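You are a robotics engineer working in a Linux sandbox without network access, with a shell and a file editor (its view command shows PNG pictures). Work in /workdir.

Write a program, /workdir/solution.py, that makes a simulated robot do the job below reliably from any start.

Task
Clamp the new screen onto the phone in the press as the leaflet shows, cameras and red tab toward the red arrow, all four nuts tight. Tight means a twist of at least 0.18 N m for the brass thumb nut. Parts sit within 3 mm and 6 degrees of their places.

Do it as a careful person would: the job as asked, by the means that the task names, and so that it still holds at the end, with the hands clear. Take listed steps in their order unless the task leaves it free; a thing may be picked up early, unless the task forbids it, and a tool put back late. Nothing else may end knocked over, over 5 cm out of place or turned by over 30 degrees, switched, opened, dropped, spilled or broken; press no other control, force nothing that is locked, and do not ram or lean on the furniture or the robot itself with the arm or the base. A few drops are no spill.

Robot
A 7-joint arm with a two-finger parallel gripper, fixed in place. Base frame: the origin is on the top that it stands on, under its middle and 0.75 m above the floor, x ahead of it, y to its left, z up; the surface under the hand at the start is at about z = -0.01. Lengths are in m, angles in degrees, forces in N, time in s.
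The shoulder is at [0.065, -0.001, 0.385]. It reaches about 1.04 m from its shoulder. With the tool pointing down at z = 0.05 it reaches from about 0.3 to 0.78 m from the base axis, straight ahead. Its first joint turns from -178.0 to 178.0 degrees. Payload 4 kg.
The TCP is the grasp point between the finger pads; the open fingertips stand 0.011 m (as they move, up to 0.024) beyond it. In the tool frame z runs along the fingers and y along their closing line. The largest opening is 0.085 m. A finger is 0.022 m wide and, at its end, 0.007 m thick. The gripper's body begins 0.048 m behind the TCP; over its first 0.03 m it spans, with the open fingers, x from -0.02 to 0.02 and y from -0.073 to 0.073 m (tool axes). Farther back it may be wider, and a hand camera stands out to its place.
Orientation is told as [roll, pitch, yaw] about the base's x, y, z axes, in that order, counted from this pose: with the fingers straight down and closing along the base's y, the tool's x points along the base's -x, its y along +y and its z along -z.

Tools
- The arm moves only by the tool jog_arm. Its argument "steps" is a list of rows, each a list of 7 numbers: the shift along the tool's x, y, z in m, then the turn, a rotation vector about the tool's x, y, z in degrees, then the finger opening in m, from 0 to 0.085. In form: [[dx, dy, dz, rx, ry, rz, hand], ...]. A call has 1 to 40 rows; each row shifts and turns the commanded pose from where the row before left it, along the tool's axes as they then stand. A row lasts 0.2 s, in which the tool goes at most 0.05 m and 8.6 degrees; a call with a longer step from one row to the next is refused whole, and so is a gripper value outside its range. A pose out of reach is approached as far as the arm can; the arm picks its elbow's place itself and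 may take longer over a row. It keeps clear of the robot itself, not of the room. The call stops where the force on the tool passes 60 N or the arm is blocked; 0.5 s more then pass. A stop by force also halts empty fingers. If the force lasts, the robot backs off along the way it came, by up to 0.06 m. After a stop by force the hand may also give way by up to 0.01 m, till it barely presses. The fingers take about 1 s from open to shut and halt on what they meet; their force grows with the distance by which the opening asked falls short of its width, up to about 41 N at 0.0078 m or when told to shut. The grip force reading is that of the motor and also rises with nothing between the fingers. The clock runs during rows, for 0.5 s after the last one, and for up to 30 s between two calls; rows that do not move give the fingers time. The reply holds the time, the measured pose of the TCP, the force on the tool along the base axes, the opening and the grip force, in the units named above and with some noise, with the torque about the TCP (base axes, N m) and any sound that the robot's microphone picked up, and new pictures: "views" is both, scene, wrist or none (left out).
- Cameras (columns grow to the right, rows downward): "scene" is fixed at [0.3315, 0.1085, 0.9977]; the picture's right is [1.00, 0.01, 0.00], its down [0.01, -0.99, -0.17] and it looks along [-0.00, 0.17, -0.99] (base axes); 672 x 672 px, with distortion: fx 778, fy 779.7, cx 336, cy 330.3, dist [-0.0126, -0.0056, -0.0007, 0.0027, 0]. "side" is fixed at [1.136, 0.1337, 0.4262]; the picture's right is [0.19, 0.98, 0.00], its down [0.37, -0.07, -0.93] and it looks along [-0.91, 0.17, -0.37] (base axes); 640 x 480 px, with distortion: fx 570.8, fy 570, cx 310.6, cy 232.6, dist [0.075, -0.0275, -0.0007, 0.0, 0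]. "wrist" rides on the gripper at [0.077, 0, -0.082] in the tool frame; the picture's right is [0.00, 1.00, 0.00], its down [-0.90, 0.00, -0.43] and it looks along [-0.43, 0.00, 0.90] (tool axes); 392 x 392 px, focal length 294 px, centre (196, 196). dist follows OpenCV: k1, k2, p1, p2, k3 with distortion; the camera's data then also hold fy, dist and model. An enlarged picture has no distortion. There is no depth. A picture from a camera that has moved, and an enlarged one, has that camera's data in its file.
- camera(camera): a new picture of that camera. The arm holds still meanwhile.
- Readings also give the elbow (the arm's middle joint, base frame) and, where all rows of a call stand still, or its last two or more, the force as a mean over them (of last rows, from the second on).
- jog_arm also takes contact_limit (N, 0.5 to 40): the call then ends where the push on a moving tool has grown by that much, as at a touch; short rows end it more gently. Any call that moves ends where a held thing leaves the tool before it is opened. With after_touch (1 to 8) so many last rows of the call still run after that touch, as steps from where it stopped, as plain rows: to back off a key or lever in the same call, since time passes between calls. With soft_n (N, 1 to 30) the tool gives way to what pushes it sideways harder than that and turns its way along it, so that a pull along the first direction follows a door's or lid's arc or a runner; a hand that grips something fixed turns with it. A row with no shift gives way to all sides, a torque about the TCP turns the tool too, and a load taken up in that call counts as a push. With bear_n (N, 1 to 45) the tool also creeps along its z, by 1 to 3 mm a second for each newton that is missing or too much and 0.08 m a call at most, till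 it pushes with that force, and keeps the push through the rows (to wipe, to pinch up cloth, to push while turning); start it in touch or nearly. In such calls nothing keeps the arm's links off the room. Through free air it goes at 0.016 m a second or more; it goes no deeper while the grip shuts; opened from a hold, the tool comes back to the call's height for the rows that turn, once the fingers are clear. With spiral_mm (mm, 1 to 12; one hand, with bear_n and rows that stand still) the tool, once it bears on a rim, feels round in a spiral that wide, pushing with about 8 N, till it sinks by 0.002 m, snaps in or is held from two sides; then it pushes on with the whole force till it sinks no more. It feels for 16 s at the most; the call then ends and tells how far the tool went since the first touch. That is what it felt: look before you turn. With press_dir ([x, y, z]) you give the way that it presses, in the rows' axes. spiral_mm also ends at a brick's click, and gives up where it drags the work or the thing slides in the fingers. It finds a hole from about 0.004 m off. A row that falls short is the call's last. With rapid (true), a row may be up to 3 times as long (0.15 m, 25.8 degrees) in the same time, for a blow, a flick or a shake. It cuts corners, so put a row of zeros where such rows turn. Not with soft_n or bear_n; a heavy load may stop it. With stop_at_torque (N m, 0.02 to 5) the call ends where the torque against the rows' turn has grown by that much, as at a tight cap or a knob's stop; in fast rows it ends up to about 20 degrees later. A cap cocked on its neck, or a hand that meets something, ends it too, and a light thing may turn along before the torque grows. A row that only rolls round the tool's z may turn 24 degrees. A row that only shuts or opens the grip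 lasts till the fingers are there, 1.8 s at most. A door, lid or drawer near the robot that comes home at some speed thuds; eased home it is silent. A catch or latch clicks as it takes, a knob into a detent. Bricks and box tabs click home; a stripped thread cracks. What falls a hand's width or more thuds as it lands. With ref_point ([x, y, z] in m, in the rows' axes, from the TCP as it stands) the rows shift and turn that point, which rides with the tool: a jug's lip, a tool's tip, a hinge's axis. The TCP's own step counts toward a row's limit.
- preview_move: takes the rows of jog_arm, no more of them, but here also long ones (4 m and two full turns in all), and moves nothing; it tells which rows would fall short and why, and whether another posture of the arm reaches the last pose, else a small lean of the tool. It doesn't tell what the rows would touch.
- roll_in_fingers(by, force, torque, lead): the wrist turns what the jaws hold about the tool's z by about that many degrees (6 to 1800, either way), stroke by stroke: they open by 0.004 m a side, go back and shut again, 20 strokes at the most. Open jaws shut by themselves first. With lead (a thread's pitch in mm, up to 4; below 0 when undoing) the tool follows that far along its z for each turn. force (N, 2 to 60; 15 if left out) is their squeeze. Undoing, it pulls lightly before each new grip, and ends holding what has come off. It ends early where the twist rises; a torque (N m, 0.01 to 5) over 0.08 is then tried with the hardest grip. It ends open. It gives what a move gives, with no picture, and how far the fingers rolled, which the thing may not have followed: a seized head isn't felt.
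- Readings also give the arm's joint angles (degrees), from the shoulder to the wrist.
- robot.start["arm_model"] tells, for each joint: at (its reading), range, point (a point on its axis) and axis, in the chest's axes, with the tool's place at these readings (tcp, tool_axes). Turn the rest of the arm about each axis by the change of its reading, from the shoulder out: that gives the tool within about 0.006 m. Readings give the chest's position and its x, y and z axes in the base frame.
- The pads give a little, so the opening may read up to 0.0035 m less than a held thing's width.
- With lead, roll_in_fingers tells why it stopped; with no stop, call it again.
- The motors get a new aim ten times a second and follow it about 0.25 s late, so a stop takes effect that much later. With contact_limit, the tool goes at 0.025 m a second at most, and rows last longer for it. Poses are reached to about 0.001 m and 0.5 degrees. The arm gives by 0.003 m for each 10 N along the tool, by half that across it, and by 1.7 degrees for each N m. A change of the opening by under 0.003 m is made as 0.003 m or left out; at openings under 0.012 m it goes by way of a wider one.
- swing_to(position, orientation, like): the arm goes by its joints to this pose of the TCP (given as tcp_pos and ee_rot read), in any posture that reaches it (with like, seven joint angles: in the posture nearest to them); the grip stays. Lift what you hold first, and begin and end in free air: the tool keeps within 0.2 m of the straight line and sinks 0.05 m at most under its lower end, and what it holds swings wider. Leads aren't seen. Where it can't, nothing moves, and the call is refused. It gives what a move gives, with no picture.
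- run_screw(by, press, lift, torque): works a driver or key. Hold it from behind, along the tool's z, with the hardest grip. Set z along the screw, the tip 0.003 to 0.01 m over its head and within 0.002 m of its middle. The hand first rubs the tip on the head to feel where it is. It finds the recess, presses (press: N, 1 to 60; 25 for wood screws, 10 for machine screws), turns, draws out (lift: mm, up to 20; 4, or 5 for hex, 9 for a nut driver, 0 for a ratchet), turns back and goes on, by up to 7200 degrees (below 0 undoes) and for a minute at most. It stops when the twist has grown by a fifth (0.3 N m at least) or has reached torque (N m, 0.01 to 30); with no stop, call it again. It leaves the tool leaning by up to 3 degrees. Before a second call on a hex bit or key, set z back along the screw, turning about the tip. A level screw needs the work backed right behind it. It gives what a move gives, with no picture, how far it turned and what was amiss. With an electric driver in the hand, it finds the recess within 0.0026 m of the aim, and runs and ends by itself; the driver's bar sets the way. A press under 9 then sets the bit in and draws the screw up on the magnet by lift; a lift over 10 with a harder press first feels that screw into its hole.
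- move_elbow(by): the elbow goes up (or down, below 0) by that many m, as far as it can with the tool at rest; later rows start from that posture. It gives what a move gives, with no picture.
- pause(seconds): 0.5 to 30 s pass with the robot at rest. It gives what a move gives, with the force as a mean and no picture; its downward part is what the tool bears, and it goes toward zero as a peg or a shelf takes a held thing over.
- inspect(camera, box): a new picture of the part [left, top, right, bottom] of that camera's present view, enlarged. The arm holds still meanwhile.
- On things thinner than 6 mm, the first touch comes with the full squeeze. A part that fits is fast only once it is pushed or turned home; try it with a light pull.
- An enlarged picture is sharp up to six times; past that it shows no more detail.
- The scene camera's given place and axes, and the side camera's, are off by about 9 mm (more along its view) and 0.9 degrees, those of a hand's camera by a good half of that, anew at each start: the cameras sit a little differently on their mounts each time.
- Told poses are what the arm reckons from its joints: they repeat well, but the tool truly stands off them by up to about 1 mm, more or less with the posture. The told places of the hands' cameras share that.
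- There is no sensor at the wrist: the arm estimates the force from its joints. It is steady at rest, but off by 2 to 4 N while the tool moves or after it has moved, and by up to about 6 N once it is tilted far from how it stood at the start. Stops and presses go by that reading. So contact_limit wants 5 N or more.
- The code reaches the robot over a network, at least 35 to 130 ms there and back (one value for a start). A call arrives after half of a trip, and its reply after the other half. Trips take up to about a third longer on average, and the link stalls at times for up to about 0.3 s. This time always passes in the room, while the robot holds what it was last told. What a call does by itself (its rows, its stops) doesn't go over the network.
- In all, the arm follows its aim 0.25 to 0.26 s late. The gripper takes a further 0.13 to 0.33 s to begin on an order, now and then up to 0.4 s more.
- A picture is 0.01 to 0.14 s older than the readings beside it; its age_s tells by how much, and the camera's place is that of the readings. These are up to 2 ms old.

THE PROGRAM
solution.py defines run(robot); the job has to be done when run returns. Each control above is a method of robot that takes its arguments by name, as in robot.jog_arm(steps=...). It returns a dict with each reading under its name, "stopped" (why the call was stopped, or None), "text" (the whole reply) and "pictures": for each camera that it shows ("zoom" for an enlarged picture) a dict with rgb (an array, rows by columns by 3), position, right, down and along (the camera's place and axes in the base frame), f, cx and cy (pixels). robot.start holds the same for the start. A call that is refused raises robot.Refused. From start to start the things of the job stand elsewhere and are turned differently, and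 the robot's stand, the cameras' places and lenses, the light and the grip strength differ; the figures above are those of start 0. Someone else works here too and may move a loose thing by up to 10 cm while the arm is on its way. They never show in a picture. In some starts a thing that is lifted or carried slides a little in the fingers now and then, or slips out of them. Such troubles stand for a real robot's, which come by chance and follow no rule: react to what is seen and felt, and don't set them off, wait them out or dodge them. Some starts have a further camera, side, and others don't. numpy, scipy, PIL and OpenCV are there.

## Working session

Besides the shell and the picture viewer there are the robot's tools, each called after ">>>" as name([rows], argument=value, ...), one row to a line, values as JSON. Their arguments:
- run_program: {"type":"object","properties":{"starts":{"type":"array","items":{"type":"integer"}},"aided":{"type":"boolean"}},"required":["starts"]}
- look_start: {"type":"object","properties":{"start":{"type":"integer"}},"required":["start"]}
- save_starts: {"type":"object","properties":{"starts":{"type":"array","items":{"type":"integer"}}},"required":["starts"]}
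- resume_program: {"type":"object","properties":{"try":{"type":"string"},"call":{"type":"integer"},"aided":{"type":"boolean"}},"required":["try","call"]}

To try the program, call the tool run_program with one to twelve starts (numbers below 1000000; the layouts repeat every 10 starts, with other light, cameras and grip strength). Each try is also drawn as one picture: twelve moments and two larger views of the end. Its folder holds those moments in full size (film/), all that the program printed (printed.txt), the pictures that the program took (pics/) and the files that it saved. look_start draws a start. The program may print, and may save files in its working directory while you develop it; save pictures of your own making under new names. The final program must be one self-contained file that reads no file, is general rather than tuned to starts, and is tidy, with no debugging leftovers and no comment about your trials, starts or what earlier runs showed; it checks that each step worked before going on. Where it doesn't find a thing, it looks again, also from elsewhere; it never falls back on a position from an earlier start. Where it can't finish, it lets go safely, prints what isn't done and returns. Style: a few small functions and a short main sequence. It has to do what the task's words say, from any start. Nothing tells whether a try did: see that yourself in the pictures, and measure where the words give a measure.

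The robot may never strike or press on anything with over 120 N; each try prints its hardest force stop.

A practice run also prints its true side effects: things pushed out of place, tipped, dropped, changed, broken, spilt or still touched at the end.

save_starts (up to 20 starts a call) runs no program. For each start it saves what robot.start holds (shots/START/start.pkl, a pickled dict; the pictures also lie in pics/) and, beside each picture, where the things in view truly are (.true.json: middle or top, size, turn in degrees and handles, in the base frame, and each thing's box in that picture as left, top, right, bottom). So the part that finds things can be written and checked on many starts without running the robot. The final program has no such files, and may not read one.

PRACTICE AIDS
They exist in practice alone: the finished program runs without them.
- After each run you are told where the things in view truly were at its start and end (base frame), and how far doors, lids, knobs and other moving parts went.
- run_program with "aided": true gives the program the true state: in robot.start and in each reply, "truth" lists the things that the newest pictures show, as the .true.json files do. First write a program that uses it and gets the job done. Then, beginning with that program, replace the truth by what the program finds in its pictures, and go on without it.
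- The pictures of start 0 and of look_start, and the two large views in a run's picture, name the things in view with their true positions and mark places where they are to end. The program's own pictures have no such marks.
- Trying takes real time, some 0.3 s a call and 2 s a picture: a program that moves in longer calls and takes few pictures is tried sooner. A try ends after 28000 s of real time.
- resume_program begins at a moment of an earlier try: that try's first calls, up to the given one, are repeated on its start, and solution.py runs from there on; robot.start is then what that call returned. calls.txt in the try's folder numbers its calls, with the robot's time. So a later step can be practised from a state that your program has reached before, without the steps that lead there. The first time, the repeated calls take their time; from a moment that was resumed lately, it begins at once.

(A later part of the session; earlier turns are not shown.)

>>> run_program(starts=[220,221,222,223,224,225,226,227,228,229,230,231])

```text
start 220: the program ran to its end; ended at 1629 s after 581 calls; force stops 0; side effects: none; picture: runs/088_start220/film.png
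truly, at the start (base frame, m): black rubber cushion middle [0.134, 0.414, 0.003], turned -1.0 degrees; screenless phone middle [0.132, 0.322, 0.004], turned -1.0 degrees; new screen middle [0.13, 0.234, 0.002], turned -1.0 degrees; orange silicone pad middle [0.58, 0.198, 0.003], turned 9.0 degrees; pressure plate middle [0.566, 0.285, 0.005], turned 9.0 degrees; red clamp bar middle [0.553, 0.364, 0.005], turned 9.0 degrees; red clamp bar middle [0.545, 0.418, 0.005], turned 9.0 degrees; brass thumb nut middle [0.263, 0.461, -0.002], turned 42.0 degrees; brass thumb nut middle [0.419, 0.463, -0.002], turned -123.0 degrees; brass thumb nut middle [0.359, 0.181, -0.002], turned -174.0 degrees; brass thumb nut middle [0.318, 0.24, -0.002], turned -26.0 degrees; grey press parts mat middle [0.563, 0.301, -0.005], turned 9.0 degrees
truly, at the end (base frame, m): black rubber cushion middle [0.345, 0.35, 0.008], turned 0.0 degrees; screenless phone middle [0.345, 0.35, 0.014], turned 0.0 degrees; new screen middle [0.345, 0.35, 0.018], turned 0.0 degrees; orange silicone pad middle [0.345, 0.35, 0.023], turned 0.0 degrees; pressure plate middle [0.345, 0.35, 0.031], turned 0.0 degrees; red clamp bar middle [0.383, 0.35, 0.041], turned 90.0 degrees; red clamp bar middle [0.307, 0.35, 0.041], turned 90.0 degrees; brass thumb nut middle [0.383, 0.302, 0.054], turned 62.0 degrees; brass thumb nut middle [0.383, 0.398, 0.054], turned -135.0 degrees; brass thumb nut middle [0.307, 0.302, 0.054], turned -3.0 degrees; brass thumb nut middle [0.307, 0.398, 0.054], turned -136.0 degrees; screen press leaflet middle [0.327, 0.619, 0.123], turned 2.0 degrees; grey press parts mat middle [0.563, 0.301, -0.005], turned 9.0 degrees; grey phone mat middle [0.132, 0.324, -0.005], turned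 -1.0 degrees; return label middle [0.75, 0.434, 0.043], turned 0.0 degrees; wall charger middle [0.747, 0.342, 0.001], turned 0.0 degrees
The screen is clamped and all four nuts are tight.

start 221: the program ran to its end; ended at 1389 s after 394 calls; force stops 0; side effects: none; picture: runs/088_start221/film.png
truly, at the start (base frame, m): black rubber cushion middle [0.317, -0.09, 0.013], turned -39.0 degrees; screenless phone middle [0.259, -0.161, 0.014], turned -39.0 degrees; new screen middle [0.203, -0.229, 0.012], turned -39.0 degrees; orange silicone pad middle [0.48, -0.536, 0.013], turned -40.0 degrees; pressure plate middle [0.537, -0.469, 0.015], turned -40.0 degrees; red clamp bar middle [0.588, -0.408, 0.015], turned -40.0 degrees; red clamp bar middle [0.623, -0.366, 0.015], turned -40.0 degrees; brass thumb nut middle [0.33, -0.383, 0.008], turned 164.0 degrees; brass thumb nut middle [0.262, -0.35, 0.008], turned 159.0 degrees; brass thumb nut middle [0.462, -0.157, 0.008], turned 95.0 degrees; brass thumb nut middle [0.544, -0.242, 0.008], turned 113.0 degrees; screen press leaflet middle [0.607, -0.099, 0.133], turned -41.0 degrees; grey press parts mat middle [0.547, -0.457, 0.005], turned -40.0 degrees; grey phone mat middle [0.26, -0.16, 0.005], turned -39.0 degrees
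truly, at the end (base frame, m): black rubber cushion middle [0.421, -0.279, 0.018], turned -45.0 degrees; screenless phone middle [0.421, -0.279, 0.024], turned -45.0 degrees; new screen middle [0.421, -0.28, 0.028], turned -45.0 degrees; orange silicone pad middle [0.42, -0.279, 0.033], turned -45.0 degrees; pressure plate middle [0.421, -0.28, 0.041], turned -45.0 degrees; red clamp bar middle [0.448, -0.306, 0.051], turned 46.0 degrees; red clamp bar middle [0.394, -0.252, 0.051], turned 46.0 degrees; brass thumb nut middle [0.36, -0.286, 0.064], turned -45.0 degrees; brass thumb nut middle [0.414, -0.34, 0.064], turned -36.0 degrees; brass thumb nut middle [0.428, -0.219, 0.064], turned -52.0 degrees; brass thumb nut middle [0.481, -0.272, 0.064], turned 14.0 degrees; screen press leaflet middle [0.607, -0.099, 0.133], turned -41.0 degrees; grey press parts mat middle [0.547, -0.457, 0.005], turned -40.0 degrees; grey phone mat middle [0.26, -0.16, 0.005], turned -39.0 degrees; return label middle [0.766, -0.506, 0.053], turned -45.0 degrees; wall charger middle [0.699, -0.569, 0.011], turned -45.0 degrees
The screen is clamped and all four nuts are tight.

start 222: the program ran to its end; ended at 1757 s after 572 calls; force stops 0; side effects: none; picture: runs/088_start222/film.png
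truly, at the start (base frame, m): black rubber cushion middle [0.158, 0.39, 0.003], turned 1.0 degrees; screenless phone middle [0.159, 0.298, 0.004], turned 1.0 degrees; new screen middle [0.161, 0.21, 0.002], turned 1.0 degrees; orange silicone pad middle [0.582, 0.208, 0.003], turned 9.0 degrees; pressure plate middle [0.568, 0.295, 0.005], turned 9.0 degrees; red clamp bar middle [0.556, 0.374, 0.005], turned 9.0 degrees; red clamp bar middle [0.548, 0.427, 0.005], turned 9.0 degrees; brass thumb nut middle [0.172, 0.506, -0.002], turned 42.0 degrees; brass thumb nut middle [0.304, 0.225, -0.002], turned -69.0 degrees; brass thumb nut middle [0.436, 0.253, -0.002], turned 76.0 degrees; brass thumb nut middle [0.356, 0.205, -0.002], turned -60.0 degrees; grey phone mat middle [0.159, 0.3, -0.005], turned 1.0 degrees; screen press leaflet middle [0.433, 0.589, 0.123], turned 0.0 degrees; grey press parts mat middle [0.566, 0.311, -0.005], turned 9.0 degrees
truly, at the end (base frame, m): black rubber cushion middle [0.345, 0.35, 0.008], turned 0.0 degrees; screenless phone middle [0.345, 0.35, 0.014], turned 0.0 degrees; new screen middle [0.345, 0.35, 0.019], turned 0.0 degrees; orange silicone pad middle [0.344, 0.35, 0.023], turned 0.0 degrees; pressure plate middle [0.345, 0.35, 0.031], turned 0.0 degrees; red clamp bar middle [0.382, 0.35, 0.041], turned 89.0 degrees; red clamp bar middle [0.307, 0.35, 0.041], turned 90.0 degrees; brass thumb nut middle [0.383, 0.302, 0.054], turned -67.0 degrees; brass thumb nut middle [0.307, 0.398, 0.054], turned 128.0 degrees; brass thumb nut middle [0.383, 0.398, 0.054], turned 90.0 degrees; brass thumb nut middle [0.307, 0.302, 0.054], turned 171.0 degrees; screen press leaflet middle [0.433, 0.589, 0.123], turned 0.0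 degrees; grey phone mat middle [0.159, 0.3, -0.005], turned 1.0 degrees; grey press parts mat middle [0.566, 0.311, -0.005], turned 9.0 degrees; return label middle [0.75, 0.434, 0.043], turned 0.0 degrees; wall charger middle [0.747, 0.342, 0.001], turned 0.0 degrees
truly, parts that move: teal mailer left inner wall turns from 90 (shut) to 0 (open) degrees: 0 at the start, 0 to 0 on the way, 0 at the end
The screen is clamped and all four nuts are tight.

start 223: the program ran to its end; ended at 1358 s after 398 calls; force stops 0; side effects: none; picture: runs/088_start223/film.png
truly, at the start (base frame, m): black rubber cushion middle [0.301, -0.111, 0.013], turned -40.0 degrees; screenless phone middle [0.242, -0.181, 0.014], turned -40.0 degrees; new screen middle [0.185, -0.248, 0.012], turned -40.0 degrees; orange silicone pad middle [0.473, -0.494, 0.013], turned -48.0 degrees; pressure plate middle [0.538, -0.434, 0.015], turned -48.0 degrees; red clamp bar middle [0.597, -0.38, 0.015], turned -48.0 degrees; red clamp bar middle [0.637, -0.344, 0.015], turned -48.0 degrees; brass thumb nut middle [0.286, -0.311, 0.008], turned 119.0 degrees; brass thumb nut middle [0.534, -0.219, 0.008], turned -75.0 degrees; brass thumb nut middle [0.354, -0.374, 0.008], turned 108.0 degrees; brass thumb nut middle [0.267, -0.382, 0.008], turned -99.0 degrees; grey phone mat middle [0.243, -0.179, 0.005], turned -40.0 degrees
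truly, at the end (base frame, m): black rubber cushion middle [0.42, -0.279, 0.018], turned -45.0 degrees; screenless phone middle [0.421, -0.279, 0.024], turned -45.0 degrees; new screen middle [0.421, -0.279, 0.028], turned -45.0 degrees; orange silicone pad middle [0.421, -0.28, 0.033], turned -45.0 degrees; pressure plate middle [0.421, -0.28, 0.041], turned -45.0 degrees; red clamp bar middle [0.448, -0.305, 0.051], turned 45.0 degrees; red clamp bar middle [0.394, -0.252, 0.051], turned 45.0 degrees; brass thumb nut middle [0.36, -0.286, 0.064], turned -77.0 degrees; brass thumb nut middle [0.481, -0.272, 0.064], turned -171.0 degrees; brass thumb nut middle [0.428, -0.219, 0.064], turned -40.0 degrees; brass thumb nut middle [0.414, -0.34, 0.064], turned 89.0 degrees; grey press parts mat middle [0.549, -0.424, 0.005], turned -48.0 degrees; screen press leaflet middle [0.578, -0.066, 0.133], turned -43.0 degrees; grey phone mat middle [0.243, -0.179, 0.005], turned -40.0 degrees; return label middle [0.766, -0.506, 0.053], turned -45.0 degrees; wall charger middle [0.699, -0.569, 0.011], turned -45.0 degrees
The screen is clamped and all four nuts are tight.

start 224: the program ran to its end; ended at 1423 s after 401 calls; force stops 0; side effects: none; picture: runs/088_start224/film.png
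truly, at the start (base frame, m): black rubber cushion middle [0.158, 0.389, 0.003], turned 2.0 degrees; screenless phone middle [0.161, 0.297, 0.004], turned 2.0 degrees; new screen middle [0.165, 0.209, 0.002], turned 2.0 degrees; orange silicone pad middle [0.536, 0.217, 0.003], turned -17.0 degrees; pressure plate middle [0.562, 0.301, 0.005], turned -17.0 degrees; red clamp bar middle [0.585, 0.378, 0.005], turned -17.0 degrees; red clamp bar middle [0.6, 0.429, 0.005], turned -17.0 degrees; brass thumb nut middle [0.391, 0.193, -0.002], turned 78.0 degrees; brass thumb nut middle [0.382, 0.474, -0.002], turned -124.0 degrees; brass thumb nut middle [0.222, 0.475, -0.002], turned -60.0 degrees; brass thumb nut middle [0.285, 0.174, -0.002], turned -36.0 degrees; grey phone mat middle [0.161, 0.299, -0.005], turned 2.0 degrees; screen box middle [-0.18, 0.425, 0.015], turned -4.0 degrees; screen press leaflet middle [0.386, 0.62, 0.123], turned -2.0 degrees; sleeve box middle [-0.24, 0.565, 0.015], turned 6.0 degrees
truly, at the end (base frame, m): black rubber cushion middle [0.345, 0.35, 0.008], turned 0.0 degrees; screenless phone middle [0.345, 0.35, 0.014], turned 0.0 degrees; new screen middle [0.345, 0.35, 0.018], turned 0.0 degrees; orange silicone pad middle [0.345, 0.35, 0.023], turned 0.0 degrees; pressure plate middle [0.345, 0.35, 0.031], turned 0.0 degrees; red clamp bar middle [0.383, 0.35, 0.041], turned 89.0 degrees; red clamp bar middle [0.308, 0.351, 0.041], turned 90.0 degrees; brass thumb nut middle [0.383, 0.302, 0.054], turned -122.0 degrees; brass thumb nut middle [0.383, 0.398, 0.054], turned 137.0 degrees; brass thumb nut middle [0.307, 0.398, 0.054], turned -87.0 degrees; brass thumb nut middle [0.307, 0.302, 0.054], turned 139.0 degrees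; screen press leaflet middle [0.386, 0.62, 0.123], turned -2.0 degrees; grey phone mat middle [0.161, 0.299, -0.005], turned 2.0 degrees; grey press parts mat middle [0.566, 0.316, -0.005], turned -17.0 degrees; return label middle [0.75, 0.434, 0.043], turned 0.0 degrees; wall charger middle [0.747, 0.342, 0.001], turned 0.0 degrees
The screen is clamped and all four nuts are tight.

start 225: the program ran to its end; ended at 1361 s after 397 calls; force stops 0; side effects: none; picture: runs/088_start225/film.png
truly, at the start (base frame, m): black rubber cushion middle [0.307, -0.118, 0.013], turned -43.0 degrees; screenless phone middle [0.244, -0.185, 0.014], turned -43.0 degrees; new screen middle [0.183, -0.249, 0.012], turned -43.0 degrees; orange silicone pad middle [0.479, -0.504, 0.013], turned -38.0 degrees; pressure plate middle [0.532, -0.434, 0.015], turned -38.0 degrees; red clamp bar middle [0.581, -0.371, 0.015], turned -38.0 degrees; red clamp bar middle [0.614, -0.328, 0.015], turned -38.0 degrees; brass thumb nut middle [0.414, -0.107, 0.008], turned -4.0 degrees; brass thumb nut middle [0.313, -0.364, 0.008], turned -16.0 degrees; brass thumb nut middle [0.364, -0.423, 0.008], turned -12.0 degrees; brass thumb nut middle [0.234, -0.363, 0.008], turned 137.0 degrees; grey phone mat middle [0.245, -0.183, 0.005], turned -43.0 degrees; grey press parts mat middle [0.542, -0.422, 0.005], turned -38.0 degrees; yellow scrap dish middle [-0.125, -0.45, 0.018], turned 45.0 degrees
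truly, at the end (base frame, m): black rubber cushion middle [0.421, -0.279, 0.018], turned -45.0 degrees; screenless phone middle [0.421, -0.279, 0.024], turned -45.0 degrees; new screen middle [0.421, -0.279, 0.028], turned -45.0 degrees; orange silicone pad middle [0.42, -0.279, 0.033], turned -45.0 degrees; pressure plate middle [0.421, -0.28, 0.041], turned -45.0 degrees; red clamp bar middle [0.448, -0.306, 0.051], turned 45.0 degrees; red clamp bar middle [0.394, -0.252, 0.051], turned 45.0 degrees; brass thumb nut middle [0.414, -0.34, 0.064], turned -177.0 degrees; brass thumb nut middle [0.428, -0.218, 0.064], turned -161.0 degrees; brass thumb nut middle [0.482, -0.272, 0.064], turned -78.0 degrees; brass thumb nut middle [0.36, -0.286, 0.064], turned -66.0 degrees; grey press parts mat middle [0.542, -0.422, 0.005], turned -38.0 degrees; screen press leaflet middle [0.623, -0.11, 0.133], turned -45.0 degrees; grey phone mat middle [0.245, -0.183, 0.005], turned -43.0 degrees; return label middle [0.767, -0.506, 0.053], turned -45.0 degrees; wall charger middle [0.699, -0.569, 0.011], turned -45.0 degrees
The screen is clamped and all four nuts are tight.

start 226: the program ran to its end; ended at 1373 s after 387 calls; force stops 0; side effects: none; picture: runs/088_start226/film.png
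truly, at the start (base frame, m): black rubber cushion middle [0.12, 0.431, 0.003], turned 9.0 degrees; screenless phone middle [0.134, 0.34, 0.004], turned 9.0 degrees; new screen middle [0.147, 0.253, 0.002], turned 9.0 degrees; orange silicone pad middle [0.566, 0.229, 0.003], turned 8.0 degrees; pressure plate middle [0.554, 0.317, 0.005], turned 8.0 degrees; red clamp bar middle [0.543, 0.396, 0.005], turned 8.0 degrees; red clamp bar middle [0.535, 0.449, 0.005], turned 8.0 degrees; brass thumb nut middle [0.301, 0.151, -0.002], turned 125.0 degrees; brass thumb nut middle [0.411, 0.457, -0.002], turned -74.0 degrees; brass thumb nut middle [0.326, 0.222, -0.002], turned -63.0 degrees; brass thumb nut middle [0.419, 0.199, -0.002], turned 46.0 degrees; screen press leaflet middle [0.332, 0.615, 0.123], turned -2.0 degrees; grey phone mat middle [0.133, 0.342, -0.005], turned 9.0 degrees
truly, at the end (base frame, m): black rubber cushion middle [0.344, 0.35, 0.008], turned 0.0 degrees; screenless phone middle [0.345, 0.35, 0.014], turned 0.0 degrees; new screen middle [0.345, 0.35, 0.018], turned 0.0 degrees; orange silicone pad middle [0.345, 0.35, 0.023], turned 0.0 degrees; pressure plate middle [0.345, 0.35, 0.031], turned 0.0 degrees; red clamp bar middle [0.383, 0.35, 0.041], turned 90.0 degrees; red clamp bar middle [0.307, 0.35, 0.041], turned 90.0 degrees; brass thumb nut middle [0.383, 0.302, 0.054], turned -63.0 degrees; brass thumb nut middle [0.383, 0.398, 0.054], turned -98.0 degrees; brass thumb nut middle [0.307, 0.398, 0.054], turned -125.0 degrees; brass thumb nut middle [0.307, 0.302, 0.054], turned -145.0 degrees; screen press leaflet middle [0.332, 0.615, 0.123], turned -2.0 degrees; grey press parts mat middle [0.552, 0.332, -0.005], turned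 8.0 degrees; grey phone mat middle [0.133, 0.342, -0.005], turned 9.0 degrees; return label middle [0.75, 0.434, 0.043], turned 0.0 degrees; wall charger middle [0.747, 0.342, 0.001], turned 0.0 degrees
The screen is clamped and all four nuts are tight.

start 227: the program ran to its end; ended at 1483 s after 440 calls; force stops 0; side effects: none; picture: runs/088_start227/film.png
truly, at the start (base frame, m): black rubber cushion middle [0.151, 0.435, 0.003], turned -19.0 degrees; screenless phone middle [0.122, 0.348, 0.004], turned -19.0 degrees; new screen middle [0.094, 0.264, 0.002], turned -19.0 degrees; orange silicone pad middle [0.533, 0.204, 0.003], turned -5.0 degrees; pressure plate middle [0.541, 0.292, 0.005], turned -5.0 degrees; red clamp bar middle [0.548, 0.371, 0.005], turned -5.0 degrees; red clamp bar middle [0.553, 0.425, 0.005], turned -5.0 degrees; brass thumb nut middle [0.406, 0.22, -0.002], turned -88.0 degrees; brass thumb nut middle [0.288, 0.233, -0.002], turned 153.0 degrees; brass thumb nut middle [0.412, 0.15, -0.002], turned -64.0 degrees; brass thumb nut middle [0.349, 0.148, -0.002], turned 5.0 degrees; grey press parts mat middle [0.542, 0.308, -0.005], turned -5.0 degrees; sleeved phone middle [0.748, 0.228, -0.001], turned 90.0 degrees; wall charger middle [0.747, 0.342, 0.001], turned 0.0 degrees; return label middle [0.75, 0.434, 0.043], turned 0.0 degrees; steel label block middle [0.75, 0.451, 0.016], turned 0.0 degrees
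truly, at the end (base frame, m): black rubber cushion middle [0.345, 0.35, 0.008], turned 0.0 degrees; screenless phone middle [0.345, 0.35, 0.014], turned 0.0 degrees; new screen middle [0.345, 0.35, 0.018], turned 0.0 degrees; orange silicone pad middle [0.345, 0.35, 0.023], turned 0.0 degrees; pressure plate middle [0.345, 0.35, 0.031], turned 0.0 degrees; red clamp bar middle [0.382, 0.351, 0.041], turned 90.0 degrees; red clamp bar middle [0.308, 0.35, 0.041], turned 90.0 degrees; brass thumb nut middle [0.307, 0.302, 0.054], turned 79.0 degrees; brass thumb nut middle [0.307, 0.398, 0.054], turned 97.0 degrees; brass thumb nut middle [0.383, 0.398, 0.054], turned -83.0 degrees; brass thumb nut middle [0.383, 0.302, 0.054], turned 178.0 degrees; screen press leaflet middle [0.347, 0.619, 0.123], turned -1.0 degrees; grey press parts mat middle [0.542, 0.308, -0.005], turned -5.0 degrees; grey phone mat middle [0.123, 0.35, -0.005], turned -19.0 degrees; return label middle [0.75, 0.434, 0.043], turned 0.0 degrees; wall charger middle [0.747, 0.342, 0.001], turned 0.0 degrees
The screen is clamped and all four nuts are tight.

start 228: the program ran to its end; ended at 1252 s after 370 calls; force stops 0; side effects: none; picture: runs/088_start228/film.png
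truly, at the start (base frame, m): black rubber cushion middle [0.277, -0.107, 0.013], turned -48.0 degrees; screenless phone middle [0.209, -0.169, 0.014], turned -48.0 degrees; new screen middle [0.144, -0.228, 0.012], turned -48.0 degrees; orange silicone pad middle [0.464, -0.519, 0.013], turned -41.0 degrees; pressure plate middle [0.523, -0.453, 0.015], turned -41.0 degrees; red clamp bar middle [0.576, -0.393, 0.015], turned -41.0 degrees; red clamp bar middle [0.611, -0.353, 0.015], turned -41.0 degrees; brass thumb nut middle [0.281, -0.308, 0.008], turned -128.0 degrees; brass thumb nut middle [0.423, -0.121, 0.008], turned 112.0 degrees; brass thumb nut middle [0.484, -0.203, 0.008], turned 64.0 degrees; brass thumb nut middle [0.34, -0.383, 0.008], turned -3.0 degrees; grey phone mat middle [0.211, -0.167, 0.005], turned -48.0 degrees; grey press parts mat middle [0.533, -0.441, 0.005], turned -41.0 degrees
truly, at the end (base frame, m): black rubber cushion middle [0.421, -0.279, 0.018], turned -45.0 degrees; screenless phone middle [0.421, -0.279, 0.024], turned -45.0 degrees; new screen middle [0.421, -0.279, 0.029], turned -45.0 degrees; orange silicone pad middle [0.42, -0.279, 0.033], turned -45.0 degrees; pressure plate middle [0.421, -0.279, 0.041], turned -45.0 degrees; red clamp bar middle [0.447, -0.306, 0.051], turned -135.0 degrees; red clamp bar middle [0.394, -0.253, 0.051], turned 45.0 degrees; brass thumb nut middle [0.36, -0.286, 0.064], turned 72.0 degrees; brass thumb nut middle [0.414, -0.34, 0.064], turned -32.0 degrees; brass thumb nut middle [0.481, -0.272, 0.064], turned -50.0 degrees; brass thumb nut middle [0.428, -0.219, 0.064], turned -164.0 degrees; screen press leaflet middle [0.578, -0.062, 0.133], turned -46.0 degrees; grey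 phone mat middle [0.211, -0.167, 0.005], turned -48.0 degrees; grey press parts mat middle [0.533, -0.441, 0.005], turned -41.0 degrees
truly, parts that move: curing button slides from 0 (shut) to 2 (open) mm: -0 at the start, -0 to -0 on the way, -0 at the end
Stopped because the fingers met something on the way to a nut. Not done: tightening.

start 229: the program ran to its end; ended at 1427 s after 399 calls; force stops 0; side effects: none; picture: runs/088_start229/film.png
truly, at the start (base frame, m): black rubber cushion middle [0.319, -0.068, 0.013], turned -32.0 degrees; screenless phone middle [0.27, -0.146, 0.014], turned -32.0 degrees; new screen middle [0.224, -0.221, 0.012], turned -32.0 degrees; orange silicone pad middle [0.439, -0.5, 0.013], turned -60.0 degrees; pressure plate middle [0.515, -0.457, 0.015], turned -60.0 degrees; red clamp bar middle [0.584, -0.417, 0.015], turned -60.0 degrees; red clamp bar middle [0.631, -0.39, 0.015], turned -60.0 degrees; brass thumb nut middle [0.473, -0.184, 0.008], turned 97.0 degrees; brass thumb nut middle [0.305, -0.314, 0.008], turned 154.0 degrees; brass thumb nut middle [0.354, -0.34, 0.008], turned 27.0 degrees; brass thumb nut middle [0.33, -0.411, 0.008], turned -62.0 degrees; grey press parts mat middle [0.529, -0.449, 0.005], turned -60.0 degrees; yellow scrap dish middle [-0.125, -0.45, 0.018], turned 45.0 degrees
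truly, at the end (base frame, m): black rubber cushion middle [0.42, -0.279, 0.018], turned -45.0 degrees; screenless phone middle [0.421, -0.279, 0.024], turned -45.0 degrees; new screen middle [0.421, -0.279, 0.028], turned -45.0 degrees; orange silicone pad middle [0.421, -0.279, 0.033], turned -45.0 degrees; pressure plate middle [0.42, -0.279, 0.041], turned -45.0 degrees; red clamp bar middle [0.448, -0.306, 0.051], turned 45.0 degrees; red clamp bar middle [0.393, -0.252, 0.051], turned 45.0 degrees; brass thumb nut middle [0.36, -0.286, 0.064], turned -138.0 degrees; brass thumb nut middle [0.414, -0.34, 0.064], turned -55.0 degrees; brass thumb nut middle [0.428, -0.219, 0.064], turned -36.0 degrees; brass thumb nut middle [0.481, -0.272, 0.064], turned -167.0 degrees; screen press leaflet middle [0.642, -0.131, 0.133], turned -47.0 degrees; grey press parts mat middle [0.529, -0.449, 0.005], turned -60.0 degrees; grey phone mat middle [0.271, -0.144, 0.005], turned -32.0 degrees; return label middle [0.766, -0.506, 0.053], turned -45.0 degrees; wall charger middle [0.699, -0.569, 0.011], turned -45.0 degrees
The screen is clamped and all four nuts are tight.

start 230: the program ran to its end; ended at 1408 s after 425 calls; force stops 0; side effects: none; picture: runs/088_start230/film.png
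truly, at the start (base frame, m): black rubber cushion middle [0.134, 0.414, 0.003], turned -1.0 degrees; screenless phone middle [0.132, 0.322, 0.004], turned -1.0 degrees; new screen middle [0.13, 0.234, 0.002], turned -1.0 degrees; orange silicone pad middle [0.58, 0.198, 0.003], turned 9.0 degrees; pressure plate middle [0.566, 0.285, 0.005], turned 9.0 degrees; red clamp bar middle [0.553, 0.364, 0.005], turned 9.0 degrees; red clamp bar middle [0.545, 0.418, 0.005], turned 9.0 degrees; brass thumb nut middle [0.263, 0.461, -0.002], turned 42.0 degrees; brass thumb nut middle [0.419, 0.463, -0.002], turned -123.0 degrees; brass thumb nut middle [0.359, 0.181, -0.002], turned -174.0 degrees; brass thumb nut middle [0.318, 0.24, -0.002], turned -26.0 degrees; grey phone mat middle [0.132, 0.324, -0.005], turned -1.0 degrees; screen press leaflet middle [0.327, 0.619, 0.123], turned 2.0 degrees; screen box middle [-0.18, 0.425, 0.015], turned -4.0 degrees
truly, at the end (base frame, m): black rubber cushion middle [0.345, 0.35, 0.008], turned 0.0 degrees; screenless phone middle [0.345, 0.35, 0.014], turned 0.0 degrees; new screen middle [0.345, 0.35, 0.018], turned 0.0 degrees; orange silicone pad middle [0.345, 0.35, 0.023], turned 0.0 degrees; pressure plate middle [0.345, 0.35, 0.031], turned 0.0 degrees; red clamp bar middle [0.384, 0.351, 0.041], turned 90.0 degrees; red clamp bar middle [0.307, 0.351, 0.041], turned 91.0 degrees; brass thumb nut middle [0.383, 0.302, 0.054], turned -151.0 degrees; brass thumb nut middle [0.383, 0.398, 0.054], turned -132.0 degrees; brass thumb nut middle [0.307, 0.302, 0.054], turned -3.0 degrees; brass thumb nut middle [0.307, 0.398, 0.054], turned -137.0 degrees; screen press leaflet middle [0.327, 0.619, 0.123], turned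 2.0 degrees; grey press parts mat middle [0.563, 0.301, -0.005], turned 9.0 degrees; grey phone mat middle [0.132, 0.324, -0.005], turned -1.0 degrees; return label middle [0.75, 0.434, 0.043], turned 0.0 degrees; wall charger middle [0.747, 0.342, 0.001], turned 0.0 degrees
truly, parts that move: teal mailer left inner wall turns from 90 (shut) to 0 (open) degrees: 0 at the start, 0 to 0 on the way, 0 at the end
The screen is clamped and all four nuts are tight.

start 231: the program ran to its end; ended at 673 s after 230 calls; force stops 0; side effects: none; picture: runs/088_start231/film.png
truly, at the start (base frame, m): black rubber cushion middle [0.317, -0.09, 0.013], turned -39.0 degrees; screenless phone middle [0.259, -0.161, 0.014], turned -39.0 degrees; new screen middle [0.203, -0.229, 0.012], turned -39.0 degrees; orange silicone pad middle [0.48, -0.536, 0.013], turned -40.0 degrees; pressure plate middle [0.537, -0.469, 0.015], turned -40.0 degrees; red clamp bar middle [0.588, -0.408, 0.015], turned -40.0 degrees; red clamp bar middle [0.623, -0.366, 0.015], turned -40.0 degrees; brass thumb nut middle [0.33, -0.382, 0.008], turned 164.0 degrees; brass thumb nut middle [0.262, -0.35, 0.008], turned 159.0 degrees; brass thumb nut middle [0.462, -0.156, 0.008], turned 95.0 degrees; brass thumb nut middle [0.544, -0.241, 0.008], turned 113.0 degrees; screen press leaflet middle [0.607, -0.099, 0.133], turned -41.0 degrees; grey phone mat middle [0.26, -0.16, 0.005], turned -39.0 degrees
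truly, at the end (base frame, m): black rubber cushion middle [0.258, -0.161, 0.013], turned -39.0 degrees; screenless phone middle [0.421, -0.279, 0.02], turned -45.0 degrees; new screen middle [0.203, -0.229, 0.012], turned -39.0 degrees; orange silicone pad middle [0.48, -0.536, 0.013], turned -40.0 degrees; pressure plate middle [0.537, -0.469, 0.015], turned -40.0 degrees; red clamp bar middle [0.588, -0.408, 0.015], turned -40.0 degrees; red clamp bar middle [0.623, -0.366, 0.015], turned -40.0 degrees; brass thumb nut middle [0.33, -0.382, 0.008], turned 164.0 degrees; brass thumb nut middle [0.262, -0.35, 0.008], turned 159.0 degrees; brass thumb nut middle [0.462, -0.156, 0.008], turned 95.0 degrees; brass thumb nut middle [0.544, -0.241, 0.008], turned 113.0 degrees; grey phone mat middle [0.26, -0.16, 0.005], turned -39.0 degrees; screen press leaflet middle [0.607, -0.099, 0.133], turned -41.0 degrees
Stopped because no loose phone was found. Not done: phone, screen, pad, plate, bars, nuts, tightening.
```

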